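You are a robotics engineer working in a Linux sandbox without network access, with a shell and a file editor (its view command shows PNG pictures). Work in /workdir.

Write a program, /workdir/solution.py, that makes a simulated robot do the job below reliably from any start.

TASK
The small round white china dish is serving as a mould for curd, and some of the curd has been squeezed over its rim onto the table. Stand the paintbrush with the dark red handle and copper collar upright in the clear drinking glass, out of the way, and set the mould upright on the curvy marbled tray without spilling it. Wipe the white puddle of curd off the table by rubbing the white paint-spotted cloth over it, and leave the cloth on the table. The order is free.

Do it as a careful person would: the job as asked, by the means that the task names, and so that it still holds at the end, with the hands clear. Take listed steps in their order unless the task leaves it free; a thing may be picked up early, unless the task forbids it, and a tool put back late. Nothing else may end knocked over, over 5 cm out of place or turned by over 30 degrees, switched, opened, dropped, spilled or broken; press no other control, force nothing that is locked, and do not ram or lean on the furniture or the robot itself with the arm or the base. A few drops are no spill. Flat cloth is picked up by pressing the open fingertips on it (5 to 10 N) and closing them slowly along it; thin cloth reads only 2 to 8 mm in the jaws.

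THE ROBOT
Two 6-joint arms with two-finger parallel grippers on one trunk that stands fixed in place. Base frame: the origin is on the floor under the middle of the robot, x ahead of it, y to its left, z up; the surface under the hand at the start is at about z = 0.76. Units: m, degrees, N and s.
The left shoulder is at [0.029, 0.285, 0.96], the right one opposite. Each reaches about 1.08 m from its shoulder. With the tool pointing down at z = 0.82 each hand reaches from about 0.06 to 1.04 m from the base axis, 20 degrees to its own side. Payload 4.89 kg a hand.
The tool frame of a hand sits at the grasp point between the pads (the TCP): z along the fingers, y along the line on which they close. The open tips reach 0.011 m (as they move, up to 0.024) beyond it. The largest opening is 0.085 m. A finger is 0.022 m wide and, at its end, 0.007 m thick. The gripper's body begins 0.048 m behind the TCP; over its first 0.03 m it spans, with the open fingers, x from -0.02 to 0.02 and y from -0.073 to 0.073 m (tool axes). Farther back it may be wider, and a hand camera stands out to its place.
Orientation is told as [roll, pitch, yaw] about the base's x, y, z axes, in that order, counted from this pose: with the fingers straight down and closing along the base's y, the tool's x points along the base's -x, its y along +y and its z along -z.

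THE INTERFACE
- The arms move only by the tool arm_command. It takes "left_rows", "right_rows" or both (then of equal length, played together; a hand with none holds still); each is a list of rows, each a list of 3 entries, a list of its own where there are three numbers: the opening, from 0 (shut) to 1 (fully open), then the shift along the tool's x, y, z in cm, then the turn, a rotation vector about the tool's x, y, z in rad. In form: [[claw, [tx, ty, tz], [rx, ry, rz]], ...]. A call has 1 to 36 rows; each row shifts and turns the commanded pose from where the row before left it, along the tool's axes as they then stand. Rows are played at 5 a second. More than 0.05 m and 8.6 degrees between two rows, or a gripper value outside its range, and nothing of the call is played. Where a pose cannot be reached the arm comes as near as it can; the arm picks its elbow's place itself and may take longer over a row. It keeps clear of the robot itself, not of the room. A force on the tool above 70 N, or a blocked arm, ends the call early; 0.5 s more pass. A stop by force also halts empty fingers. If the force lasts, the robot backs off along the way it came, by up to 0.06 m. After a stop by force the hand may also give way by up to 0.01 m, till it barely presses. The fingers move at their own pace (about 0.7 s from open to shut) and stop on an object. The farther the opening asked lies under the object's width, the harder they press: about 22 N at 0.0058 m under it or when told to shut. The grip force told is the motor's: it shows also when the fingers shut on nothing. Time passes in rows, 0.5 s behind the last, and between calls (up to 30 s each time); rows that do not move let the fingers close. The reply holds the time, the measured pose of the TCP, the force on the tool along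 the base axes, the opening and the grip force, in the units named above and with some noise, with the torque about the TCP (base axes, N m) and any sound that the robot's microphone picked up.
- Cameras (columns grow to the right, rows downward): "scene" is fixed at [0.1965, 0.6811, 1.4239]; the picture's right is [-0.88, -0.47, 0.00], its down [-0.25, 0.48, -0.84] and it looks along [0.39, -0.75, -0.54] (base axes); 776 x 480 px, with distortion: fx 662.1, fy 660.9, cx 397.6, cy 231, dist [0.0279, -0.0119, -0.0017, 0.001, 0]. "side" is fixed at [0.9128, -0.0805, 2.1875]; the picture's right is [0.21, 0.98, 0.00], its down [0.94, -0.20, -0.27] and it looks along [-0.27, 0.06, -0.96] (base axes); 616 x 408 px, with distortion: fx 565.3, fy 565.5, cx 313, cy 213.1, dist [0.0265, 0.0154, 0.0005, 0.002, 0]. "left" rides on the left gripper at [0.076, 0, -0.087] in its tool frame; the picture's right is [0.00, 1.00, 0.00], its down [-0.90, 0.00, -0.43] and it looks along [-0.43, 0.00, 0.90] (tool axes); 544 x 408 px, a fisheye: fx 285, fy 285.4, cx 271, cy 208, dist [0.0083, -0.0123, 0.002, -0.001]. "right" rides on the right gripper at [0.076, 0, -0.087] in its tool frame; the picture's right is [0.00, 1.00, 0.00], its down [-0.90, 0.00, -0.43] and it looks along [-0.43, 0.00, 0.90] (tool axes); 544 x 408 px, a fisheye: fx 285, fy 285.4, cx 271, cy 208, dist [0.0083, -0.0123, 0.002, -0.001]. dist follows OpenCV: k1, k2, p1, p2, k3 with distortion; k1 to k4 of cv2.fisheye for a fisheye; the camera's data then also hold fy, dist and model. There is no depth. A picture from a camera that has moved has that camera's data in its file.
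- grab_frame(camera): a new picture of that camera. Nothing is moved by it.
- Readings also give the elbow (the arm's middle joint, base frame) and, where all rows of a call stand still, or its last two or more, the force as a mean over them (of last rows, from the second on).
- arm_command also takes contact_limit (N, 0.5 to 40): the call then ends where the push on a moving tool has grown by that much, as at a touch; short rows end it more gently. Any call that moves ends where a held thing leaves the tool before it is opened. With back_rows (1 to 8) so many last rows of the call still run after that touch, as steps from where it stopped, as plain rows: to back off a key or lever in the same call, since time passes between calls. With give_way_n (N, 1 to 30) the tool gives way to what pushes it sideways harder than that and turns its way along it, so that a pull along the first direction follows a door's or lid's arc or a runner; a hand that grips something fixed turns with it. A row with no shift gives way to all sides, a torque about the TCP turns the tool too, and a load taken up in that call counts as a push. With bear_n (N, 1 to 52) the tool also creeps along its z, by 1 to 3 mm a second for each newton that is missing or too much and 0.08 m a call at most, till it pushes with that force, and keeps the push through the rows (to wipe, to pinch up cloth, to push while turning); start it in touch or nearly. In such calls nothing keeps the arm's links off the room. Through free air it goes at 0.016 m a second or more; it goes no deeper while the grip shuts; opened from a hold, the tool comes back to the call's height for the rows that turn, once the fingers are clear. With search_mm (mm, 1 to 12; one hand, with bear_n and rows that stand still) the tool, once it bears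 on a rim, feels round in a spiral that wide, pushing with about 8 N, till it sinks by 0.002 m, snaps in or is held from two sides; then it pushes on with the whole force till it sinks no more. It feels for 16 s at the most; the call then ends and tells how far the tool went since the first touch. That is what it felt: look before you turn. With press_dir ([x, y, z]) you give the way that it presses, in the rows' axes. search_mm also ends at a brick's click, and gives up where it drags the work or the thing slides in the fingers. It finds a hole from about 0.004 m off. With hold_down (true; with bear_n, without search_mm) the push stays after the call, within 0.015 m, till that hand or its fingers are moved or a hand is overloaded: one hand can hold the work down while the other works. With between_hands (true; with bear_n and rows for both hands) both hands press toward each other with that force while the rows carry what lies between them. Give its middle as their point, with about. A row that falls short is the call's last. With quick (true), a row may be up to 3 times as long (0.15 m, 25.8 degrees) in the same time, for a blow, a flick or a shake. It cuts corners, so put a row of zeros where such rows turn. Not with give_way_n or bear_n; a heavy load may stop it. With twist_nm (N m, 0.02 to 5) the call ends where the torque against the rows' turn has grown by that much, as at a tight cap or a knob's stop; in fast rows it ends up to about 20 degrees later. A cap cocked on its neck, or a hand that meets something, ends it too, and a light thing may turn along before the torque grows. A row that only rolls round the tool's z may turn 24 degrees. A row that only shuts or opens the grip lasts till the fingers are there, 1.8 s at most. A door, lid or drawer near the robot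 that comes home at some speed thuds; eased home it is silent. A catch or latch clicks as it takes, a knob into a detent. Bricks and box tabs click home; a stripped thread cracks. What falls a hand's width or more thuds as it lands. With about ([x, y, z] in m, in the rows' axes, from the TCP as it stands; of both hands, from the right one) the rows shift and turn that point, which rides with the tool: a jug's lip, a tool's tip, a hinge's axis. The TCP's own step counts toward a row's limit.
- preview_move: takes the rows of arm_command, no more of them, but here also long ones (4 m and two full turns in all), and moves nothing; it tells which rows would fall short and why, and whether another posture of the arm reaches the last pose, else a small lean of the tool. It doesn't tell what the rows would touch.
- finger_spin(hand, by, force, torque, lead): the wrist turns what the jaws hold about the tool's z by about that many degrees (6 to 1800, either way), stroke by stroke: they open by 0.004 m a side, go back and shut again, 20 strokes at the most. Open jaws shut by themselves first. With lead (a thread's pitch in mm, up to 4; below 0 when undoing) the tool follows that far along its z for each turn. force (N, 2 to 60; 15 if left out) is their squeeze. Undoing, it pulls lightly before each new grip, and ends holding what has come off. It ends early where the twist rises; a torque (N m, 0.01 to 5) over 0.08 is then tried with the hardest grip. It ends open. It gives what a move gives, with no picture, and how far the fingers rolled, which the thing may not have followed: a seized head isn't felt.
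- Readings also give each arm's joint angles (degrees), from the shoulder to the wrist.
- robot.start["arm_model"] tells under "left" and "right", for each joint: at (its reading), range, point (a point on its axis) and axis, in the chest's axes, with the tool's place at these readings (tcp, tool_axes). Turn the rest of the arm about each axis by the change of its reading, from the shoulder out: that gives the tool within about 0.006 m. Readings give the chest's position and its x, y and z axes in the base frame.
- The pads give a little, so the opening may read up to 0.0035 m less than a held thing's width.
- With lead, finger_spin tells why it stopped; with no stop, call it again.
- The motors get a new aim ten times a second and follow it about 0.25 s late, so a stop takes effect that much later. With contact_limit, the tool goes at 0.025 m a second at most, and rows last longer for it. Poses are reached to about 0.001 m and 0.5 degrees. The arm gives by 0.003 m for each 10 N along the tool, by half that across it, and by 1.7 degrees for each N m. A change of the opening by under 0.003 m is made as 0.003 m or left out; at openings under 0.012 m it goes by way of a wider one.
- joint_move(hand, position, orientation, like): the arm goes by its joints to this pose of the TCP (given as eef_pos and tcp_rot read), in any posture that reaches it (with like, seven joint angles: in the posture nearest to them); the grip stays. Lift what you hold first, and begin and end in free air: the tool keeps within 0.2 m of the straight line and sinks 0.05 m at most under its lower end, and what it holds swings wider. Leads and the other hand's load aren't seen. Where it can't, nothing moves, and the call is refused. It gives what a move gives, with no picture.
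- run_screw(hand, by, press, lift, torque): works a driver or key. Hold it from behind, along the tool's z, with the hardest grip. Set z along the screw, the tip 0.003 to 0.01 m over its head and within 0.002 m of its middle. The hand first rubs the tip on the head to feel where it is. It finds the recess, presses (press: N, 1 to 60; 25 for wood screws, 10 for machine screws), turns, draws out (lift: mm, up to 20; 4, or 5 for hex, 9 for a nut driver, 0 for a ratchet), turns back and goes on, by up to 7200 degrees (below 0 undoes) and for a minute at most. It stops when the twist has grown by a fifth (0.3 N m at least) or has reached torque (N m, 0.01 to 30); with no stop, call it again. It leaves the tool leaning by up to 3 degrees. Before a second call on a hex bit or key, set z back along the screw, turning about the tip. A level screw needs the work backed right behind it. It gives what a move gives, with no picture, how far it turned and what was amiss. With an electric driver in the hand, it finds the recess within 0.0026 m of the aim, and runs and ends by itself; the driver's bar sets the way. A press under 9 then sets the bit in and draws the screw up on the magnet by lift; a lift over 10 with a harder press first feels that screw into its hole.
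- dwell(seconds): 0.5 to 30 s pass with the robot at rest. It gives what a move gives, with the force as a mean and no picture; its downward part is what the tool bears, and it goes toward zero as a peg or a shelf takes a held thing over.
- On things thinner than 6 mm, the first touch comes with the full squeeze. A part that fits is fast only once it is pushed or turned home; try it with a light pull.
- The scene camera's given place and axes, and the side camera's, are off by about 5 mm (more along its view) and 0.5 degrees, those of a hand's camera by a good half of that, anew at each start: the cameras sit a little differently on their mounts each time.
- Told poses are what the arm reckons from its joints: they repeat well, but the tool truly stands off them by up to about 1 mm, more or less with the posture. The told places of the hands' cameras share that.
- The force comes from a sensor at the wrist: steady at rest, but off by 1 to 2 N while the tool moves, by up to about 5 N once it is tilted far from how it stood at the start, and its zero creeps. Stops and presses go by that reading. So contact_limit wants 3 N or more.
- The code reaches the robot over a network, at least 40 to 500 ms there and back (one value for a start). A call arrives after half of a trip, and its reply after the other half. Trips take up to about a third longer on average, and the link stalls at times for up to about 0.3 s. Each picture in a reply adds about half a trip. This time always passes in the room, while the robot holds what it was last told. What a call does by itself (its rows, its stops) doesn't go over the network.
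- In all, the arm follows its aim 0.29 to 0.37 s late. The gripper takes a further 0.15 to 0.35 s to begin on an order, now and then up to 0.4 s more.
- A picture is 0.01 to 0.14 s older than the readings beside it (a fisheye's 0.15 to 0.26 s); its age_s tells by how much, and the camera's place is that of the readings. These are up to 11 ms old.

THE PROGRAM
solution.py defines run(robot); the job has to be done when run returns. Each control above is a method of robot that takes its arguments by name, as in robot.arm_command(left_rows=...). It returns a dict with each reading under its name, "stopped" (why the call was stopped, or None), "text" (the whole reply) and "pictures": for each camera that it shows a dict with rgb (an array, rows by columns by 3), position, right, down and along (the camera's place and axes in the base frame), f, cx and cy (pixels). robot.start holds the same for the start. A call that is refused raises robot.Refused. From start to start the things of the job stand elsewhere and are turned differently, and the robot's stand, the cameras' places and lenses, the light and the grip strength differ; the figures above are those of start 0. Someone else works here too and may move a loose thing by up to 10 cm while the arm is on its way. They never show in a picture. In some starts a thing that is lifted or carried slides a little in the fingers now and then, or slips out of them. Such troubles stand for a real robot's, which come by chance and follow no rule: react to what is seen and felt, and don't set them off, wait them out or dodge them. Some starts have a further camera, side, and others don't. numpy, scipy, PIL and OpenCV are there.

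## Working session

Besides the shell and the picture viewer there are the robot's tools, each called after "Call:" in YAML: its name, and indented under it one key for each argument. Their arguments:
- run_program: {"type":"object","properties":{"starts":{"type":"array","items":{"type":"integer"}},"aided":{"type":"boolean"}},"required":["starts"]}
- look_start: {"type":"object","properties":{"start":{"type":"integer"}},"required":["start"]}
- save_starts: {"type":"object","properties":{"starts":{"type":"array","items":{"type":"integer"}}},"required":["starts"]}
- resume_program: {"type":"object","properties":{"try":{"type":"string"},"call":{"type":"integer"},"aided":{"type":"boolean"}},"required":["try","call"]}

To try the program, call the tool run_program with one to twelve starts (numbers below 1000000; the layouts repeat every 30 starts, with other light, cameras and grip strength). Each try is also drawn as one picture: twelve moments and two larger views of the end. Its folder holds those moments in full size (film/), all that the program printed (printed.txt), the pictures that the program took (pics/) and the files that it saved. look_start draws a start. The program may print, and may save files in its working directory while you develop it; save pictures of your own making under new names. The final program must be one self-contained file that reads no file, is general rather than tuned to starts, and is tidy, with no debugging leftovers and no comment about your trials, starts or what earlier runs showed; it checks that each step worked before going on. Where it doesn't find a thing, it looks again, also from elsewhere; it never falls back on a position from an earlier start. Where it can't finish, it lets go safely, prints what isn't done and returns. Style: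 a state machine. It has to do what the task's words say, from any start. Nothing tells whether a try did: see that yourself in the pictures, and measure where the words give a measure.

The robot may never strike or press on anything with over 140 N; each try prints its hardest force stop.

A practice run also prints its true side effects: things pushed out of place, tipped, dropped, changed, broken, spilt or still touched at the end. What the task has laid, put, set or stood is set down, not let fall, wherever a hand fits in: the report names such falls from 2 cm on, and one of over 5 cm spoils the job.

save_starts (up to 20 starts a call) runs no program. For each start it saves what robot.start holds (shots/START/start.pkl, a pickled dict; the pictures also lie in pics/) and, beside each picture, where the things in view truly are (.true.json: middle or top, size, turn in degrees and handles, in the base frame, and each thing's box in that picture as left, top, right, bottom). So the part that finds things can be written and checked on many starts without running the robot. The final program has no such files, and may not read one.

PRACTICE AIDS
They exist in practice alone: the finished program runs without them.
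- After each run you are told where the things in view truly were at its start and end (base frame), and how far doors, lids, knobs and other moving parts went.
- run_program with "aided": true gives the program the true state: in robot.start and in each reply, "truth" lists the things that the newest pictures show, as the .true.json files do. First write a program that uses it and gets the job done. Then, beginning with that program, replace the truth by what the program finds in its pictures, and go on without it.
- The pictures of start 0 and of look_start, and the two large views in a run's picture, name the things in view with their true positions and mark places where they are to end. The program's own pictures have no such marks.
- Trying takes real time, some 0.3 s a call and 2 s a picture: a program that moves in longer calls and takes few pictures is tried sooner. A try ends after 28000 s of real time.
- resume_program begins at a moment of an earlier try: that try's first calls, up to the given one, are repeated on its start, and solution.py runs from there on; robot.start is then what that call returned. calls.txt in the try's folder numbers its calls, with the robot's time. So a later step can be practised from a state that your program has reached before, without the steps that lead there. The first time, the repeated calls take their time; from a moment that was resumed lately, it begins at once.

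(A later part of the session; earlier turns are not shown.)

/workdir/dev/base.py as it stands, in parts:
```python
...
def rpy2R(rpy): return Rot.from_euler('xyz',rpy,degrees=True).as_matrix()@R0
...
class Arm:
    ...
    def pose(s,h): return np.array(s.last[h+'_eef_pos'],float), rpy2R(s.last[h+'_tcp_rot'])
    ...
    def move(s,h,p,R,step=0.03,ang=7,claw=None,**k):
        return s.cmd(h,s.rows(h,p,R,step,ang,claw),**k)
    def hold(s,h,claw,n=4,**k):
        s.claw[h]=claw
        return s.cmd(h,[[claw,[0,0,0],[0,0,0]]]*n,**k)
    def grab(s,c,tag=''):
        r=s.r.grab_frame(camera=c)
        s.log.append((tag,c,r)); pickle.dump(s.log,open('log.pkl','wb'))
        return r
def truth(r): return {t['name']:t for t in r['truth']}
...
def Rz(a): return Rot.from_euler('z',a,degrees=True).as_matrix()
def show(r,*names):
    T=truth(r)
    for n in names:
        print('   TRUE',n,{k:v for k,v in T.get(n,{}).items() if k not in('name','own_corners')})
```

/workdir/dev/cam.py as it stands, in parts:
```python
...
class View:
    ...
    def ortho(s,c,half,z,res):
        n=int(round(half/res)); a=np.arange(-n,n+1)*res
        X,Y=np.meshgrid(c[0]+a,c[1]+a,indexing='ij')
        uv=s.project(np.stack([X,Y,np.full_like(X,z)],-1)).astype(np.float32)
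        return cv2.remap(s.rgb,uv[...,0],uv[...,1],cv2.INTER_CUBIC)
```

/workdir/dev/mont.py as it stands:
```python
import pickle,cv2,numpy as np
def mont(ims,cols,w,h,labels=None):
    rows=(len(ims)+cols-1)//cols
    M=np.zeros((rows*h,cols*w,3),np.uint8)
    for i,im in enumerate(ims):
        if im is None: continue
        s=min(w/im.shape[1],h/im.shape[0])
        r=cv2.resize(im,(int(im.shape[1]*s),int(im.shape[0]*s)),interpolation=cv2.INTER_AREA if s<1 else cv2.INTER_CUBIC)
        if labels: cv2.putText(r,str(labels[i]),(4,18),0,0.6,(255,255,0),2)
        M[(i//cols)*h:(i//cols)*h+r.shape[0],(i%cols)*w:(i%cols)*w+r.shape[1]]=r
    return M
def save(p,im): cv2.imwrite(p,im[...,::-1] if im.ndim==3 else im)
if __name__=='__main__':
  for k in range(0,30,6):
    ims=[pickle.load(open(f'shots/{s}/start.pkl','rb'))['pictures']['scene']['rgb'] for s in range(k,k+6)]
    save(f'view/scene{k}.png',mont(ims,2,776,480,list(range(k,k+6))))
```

View /workdir/runs/004_start2/film.png

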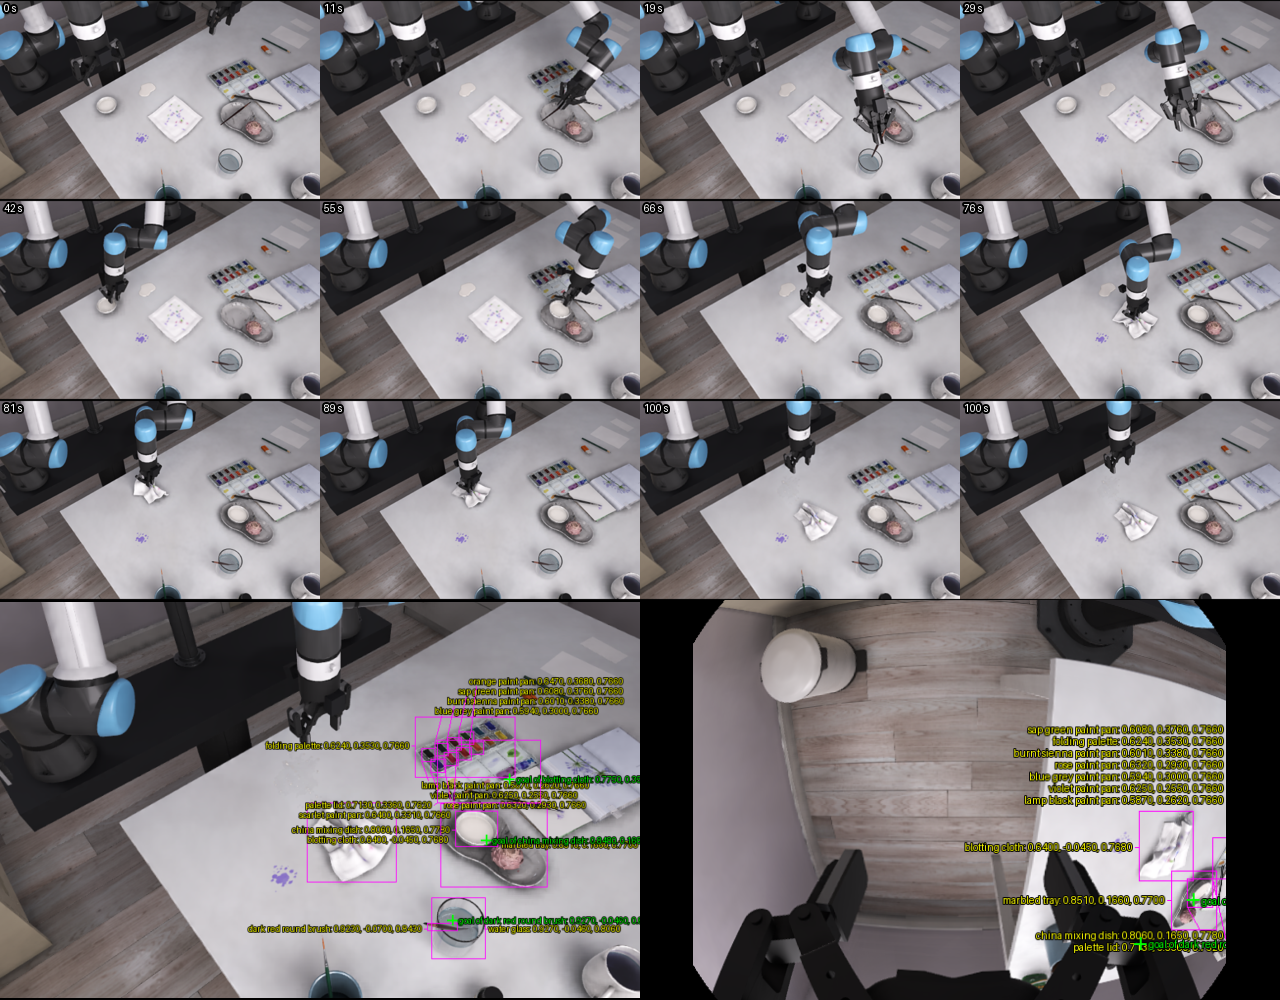

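View /workdir/view/a.png

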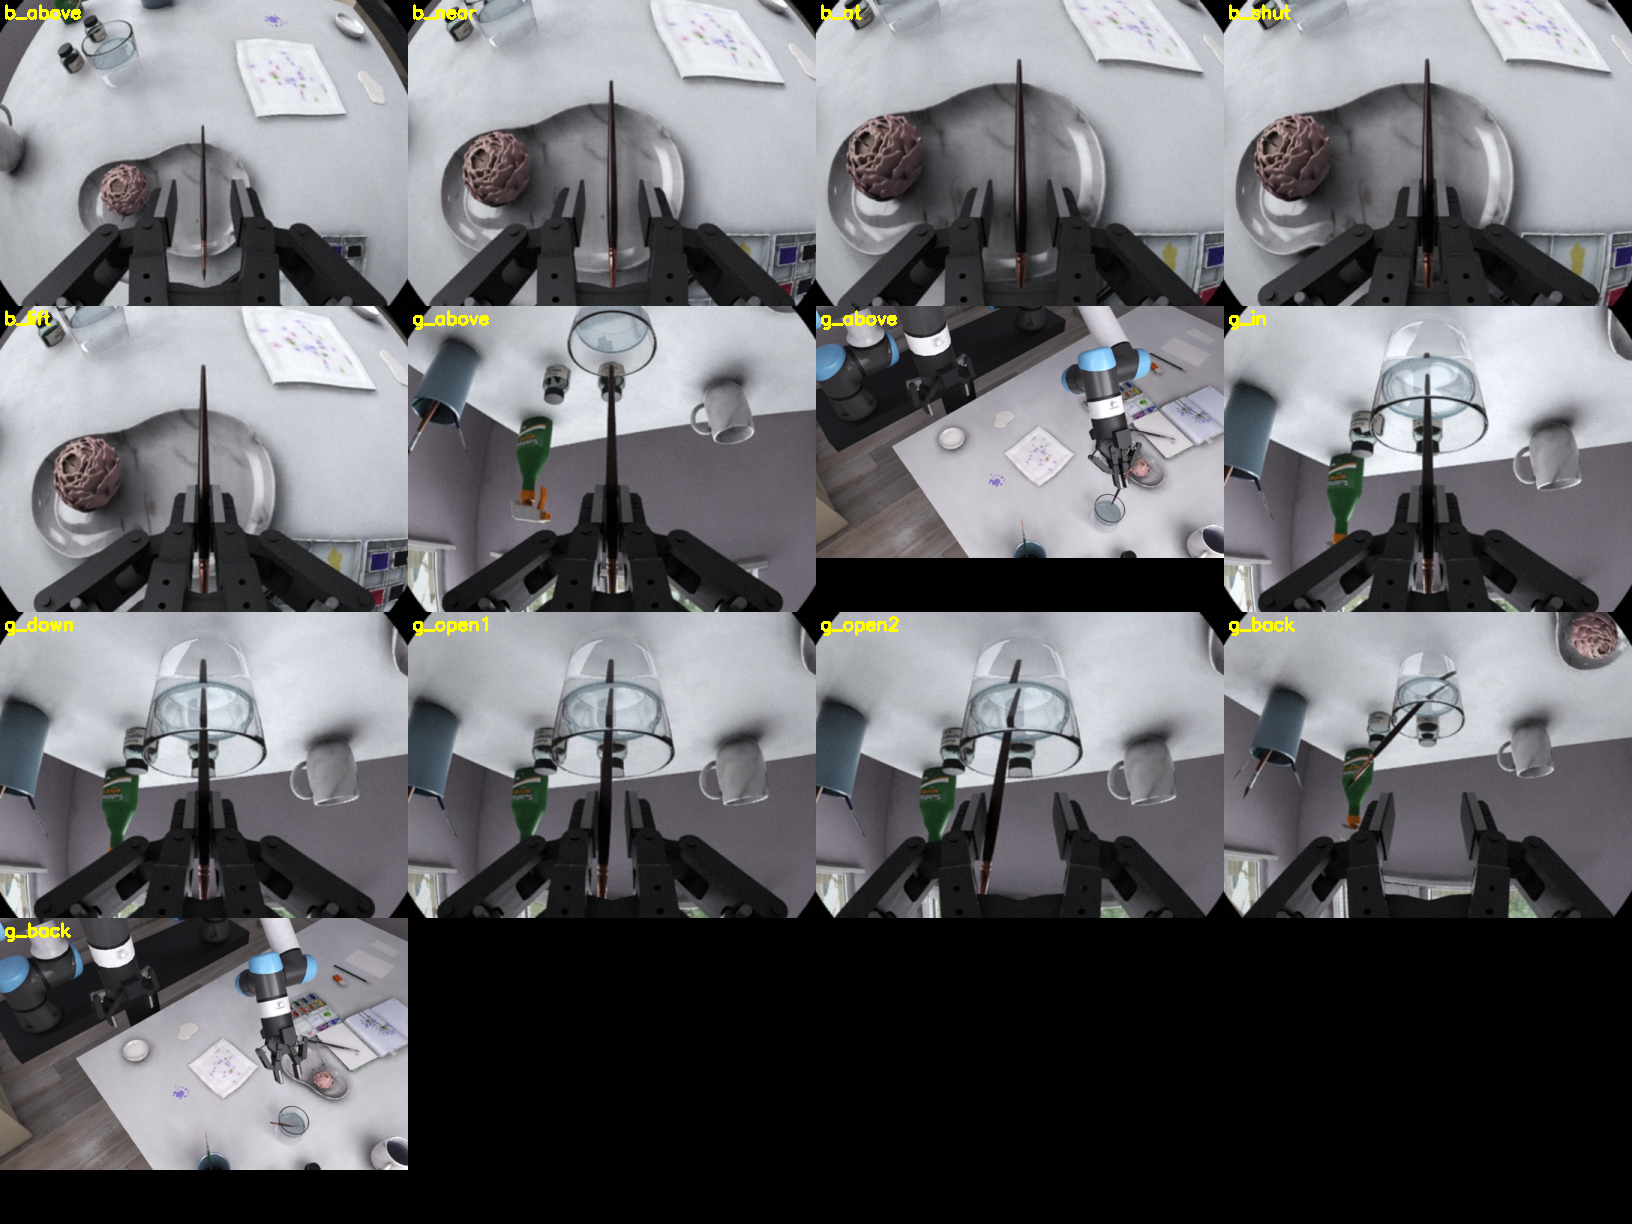

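View /workdir/view/b.png

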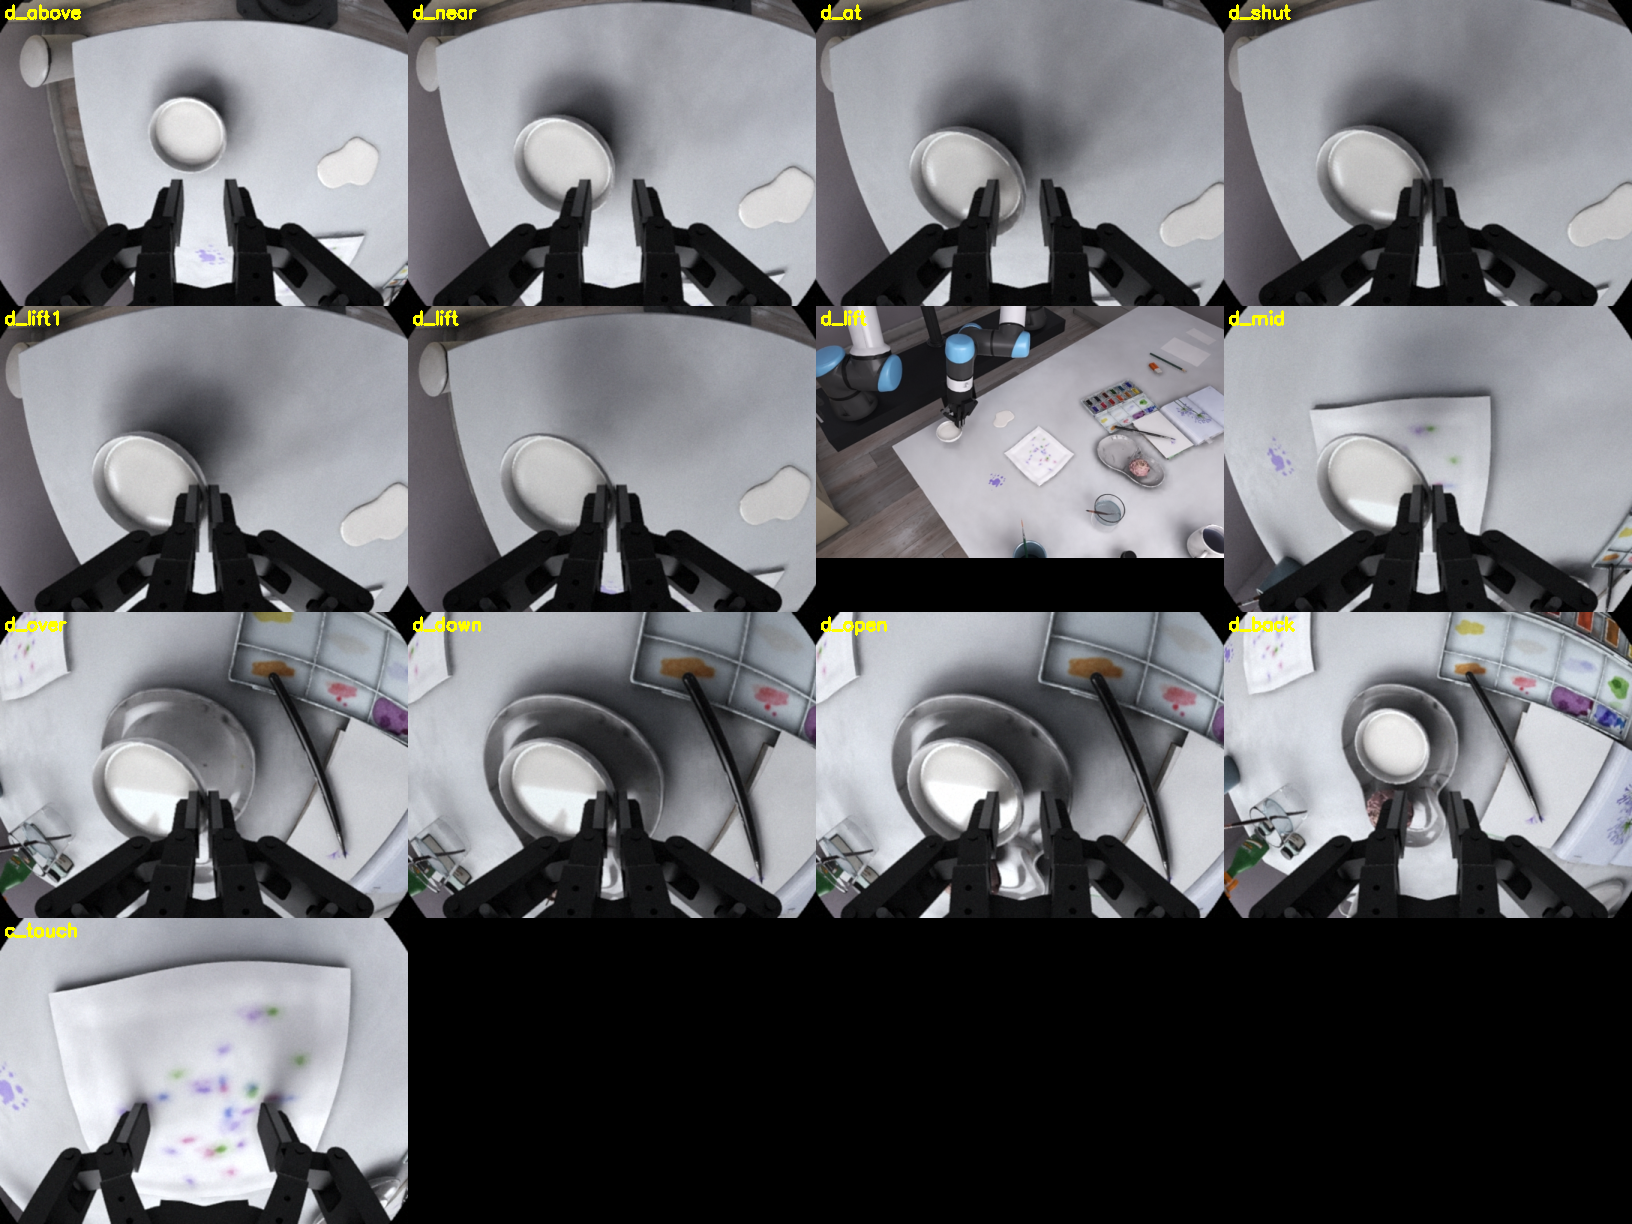

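View /workdir/view/c.png

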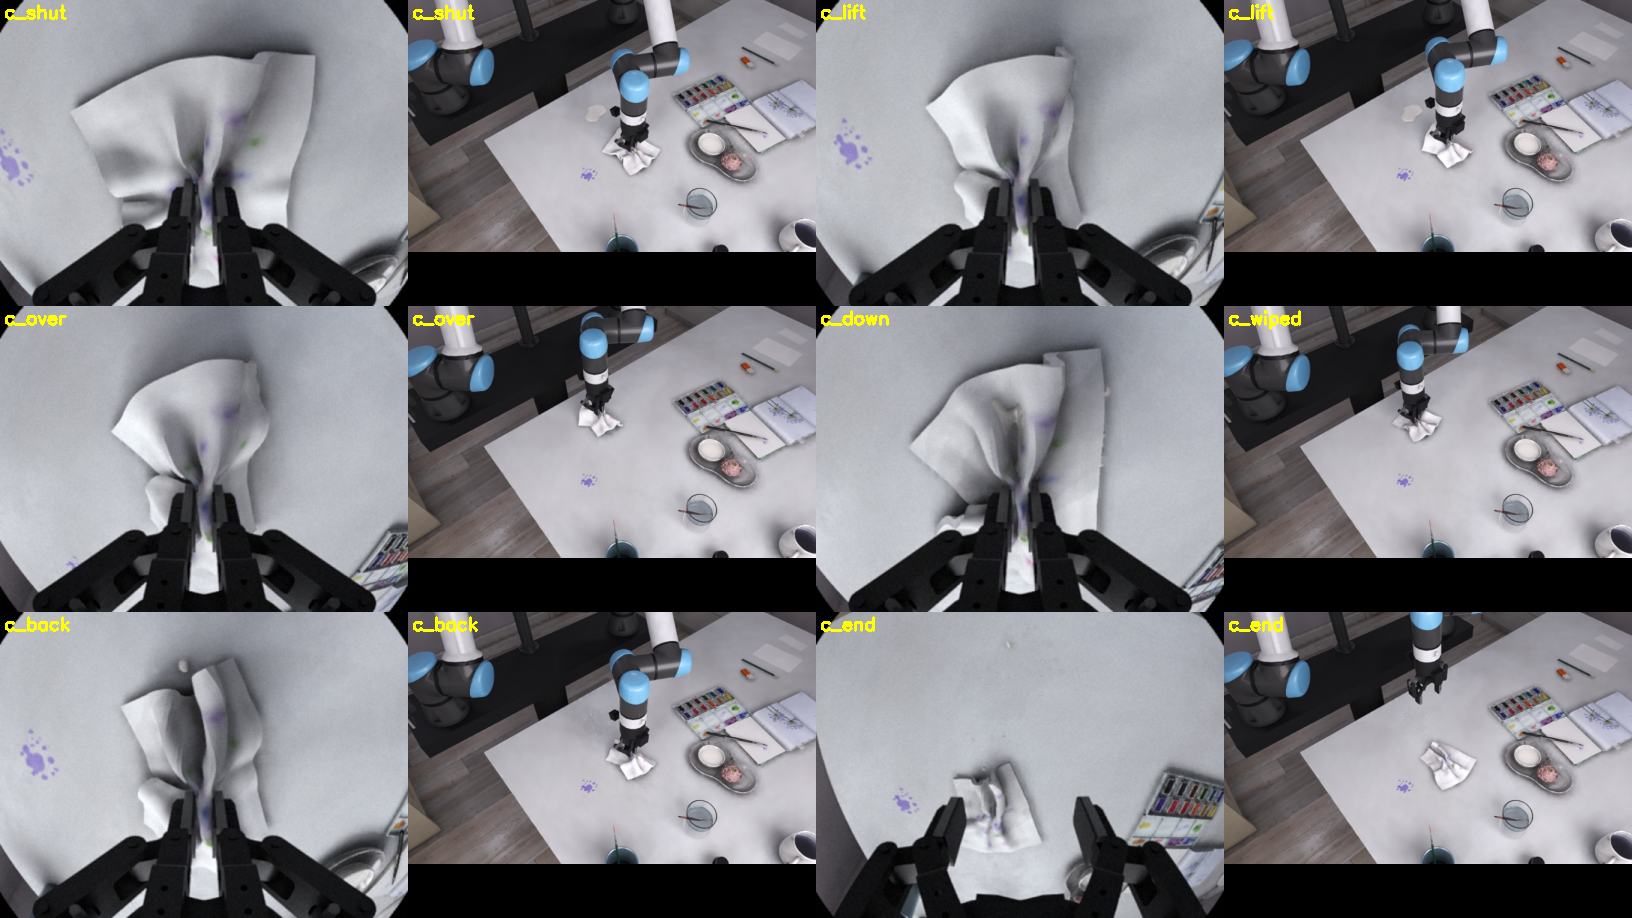

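```bash
cd /workdir; python3 - <<'E'
import sys; sys.path.insert(0,'dev')
from mont import *; from cam import *
L=pickle.load(open('runs/004_start2/log.pkl','rb'))
V={(t,c):View(r['pictures'][c]) for t,c,r in L}
def enh(im,g=3):
    m=np.median(im.reshape(-1,3),0); return np.clip((im-m)*g+128,0,255).astype(np.uint8)
ims=[enh(V[k].ortho([0.5,-0.03],0.13,0.76,0.0005)) for k in [('c_end','left'),('c_end','scene'),('d_above','left')]]
ims+=[V[k].rgb for k in [('c_down','left'),('c_back','left'),('c_end','left')]]
save('view/a.png',mont(ims,3,544,500))
E
```

```text
(no output)
```

View /workdir/view/a.png

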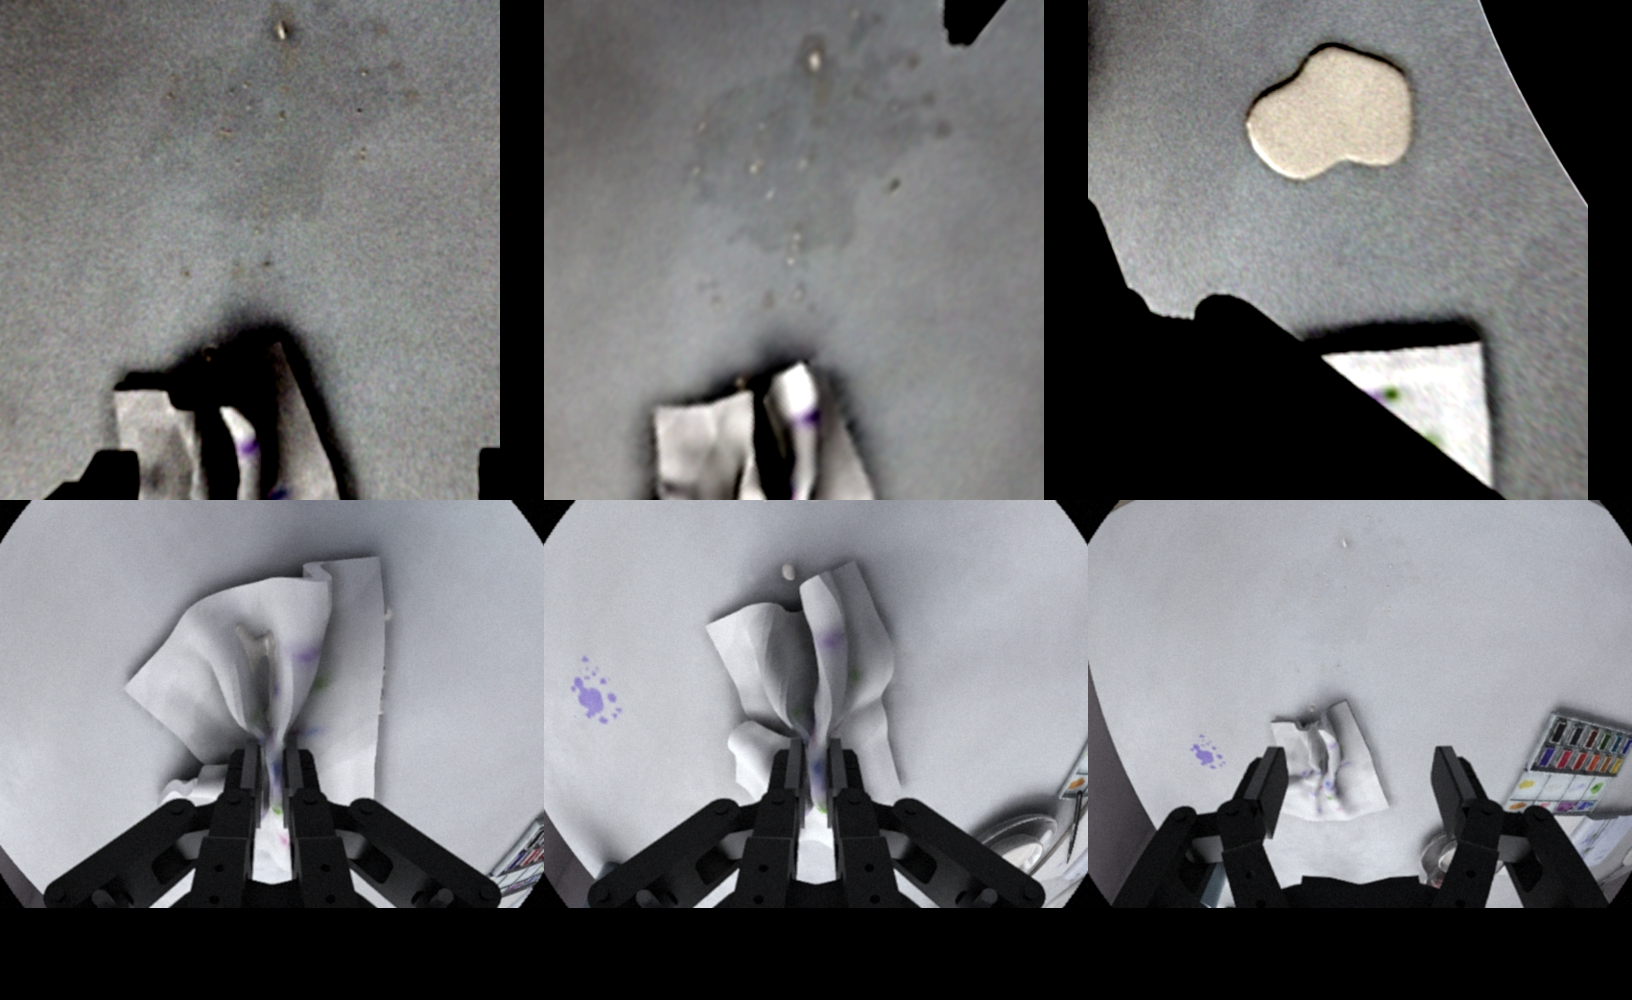

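```bash
cd /workdir; cat dev/base.py > solution.py; cat >> solution.py <<'E'
B='dark red round brush'; G='water glass'; D='china mixing dish'; C='blotting cloth'; TR='marbled tray'
def run(robot):
    A=Arm(robot); T=truth(robot.start); h='left'
    g=np.array(T[G]['centre']); b=np.array(T[B]['centre'])
    rf={0.835:0.010,0.927:0.016,0.862:0.022,0.994:0.027}[round(g[0],3)]
    u=np.array([np.sin(np.radians(2)),np.cos(np.radians(2)),0])
    R=rpy2R([0,45,88]); s=0.025
    P=b+u*s  # grip point
    tcp=P-R[:,2]*0.014
    A.move(h,tcp+[0,0,0.12],R,claw=0.4)
    A.move(h,tcp+[0,0,0.02],R)
    A.move(h,tcp,R,step=0.005,contact_limit=5)
    show(A.hold(h,0.0,1),B)
    A.move(h,tcp+[0,0,0.03],R,step=0.01)
    A.move(h,tcp+[-0.05,0,0.20],R)
    az=np.degrees(np.arctan2(g[1]-0.29,g[0]-0.06)); a=Rz(az)[:,0]
    lean=np.arctan((0.031-rf)/0.081)
    R2=rpy2R([0,-45-np.degrees(lean),az]); ax=-a*np.sin(lean)+np.array([0,0,np.cos(lean)])
    L=0.0885+s
    foot=np.array([g[0],g[1],0.772])-a*rf
    end=foot+ax*L-R2[:,2]*0.014
    A.move(h,end+[0,0,0.11]+a*0.015,R2); show(A.grab(h,'g_above'),B,G)
    A.move(h,end+[0,0,0.03]+a*0.006,R2,step=0.015)
    A.move(h,end+[0,0,0.006],R2,step=0.005)
    show(A.move(h,end-[0,0,0.006],R2,step=0.002,contact_limit=3),B,G)
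    show(A.hold(h,0.16,1),B); show(A.hold(h,0.25,1),B); show(A.hold(h,0.45,1),B)
    p,_=A.pose(h); back=R2[:,2].copy(); 
    A.move(h,p-back*0.08,R2,step=0.015); show(A.grab(h,'g_back'),B,G)
    for i in range(4):
        r=robot.dwell(seconds=15); t=truth(r)[B]; print('RES',rf,t['tilt'],t['centre'],t['foot_top_z'])
E
```

```text
(no output)
```

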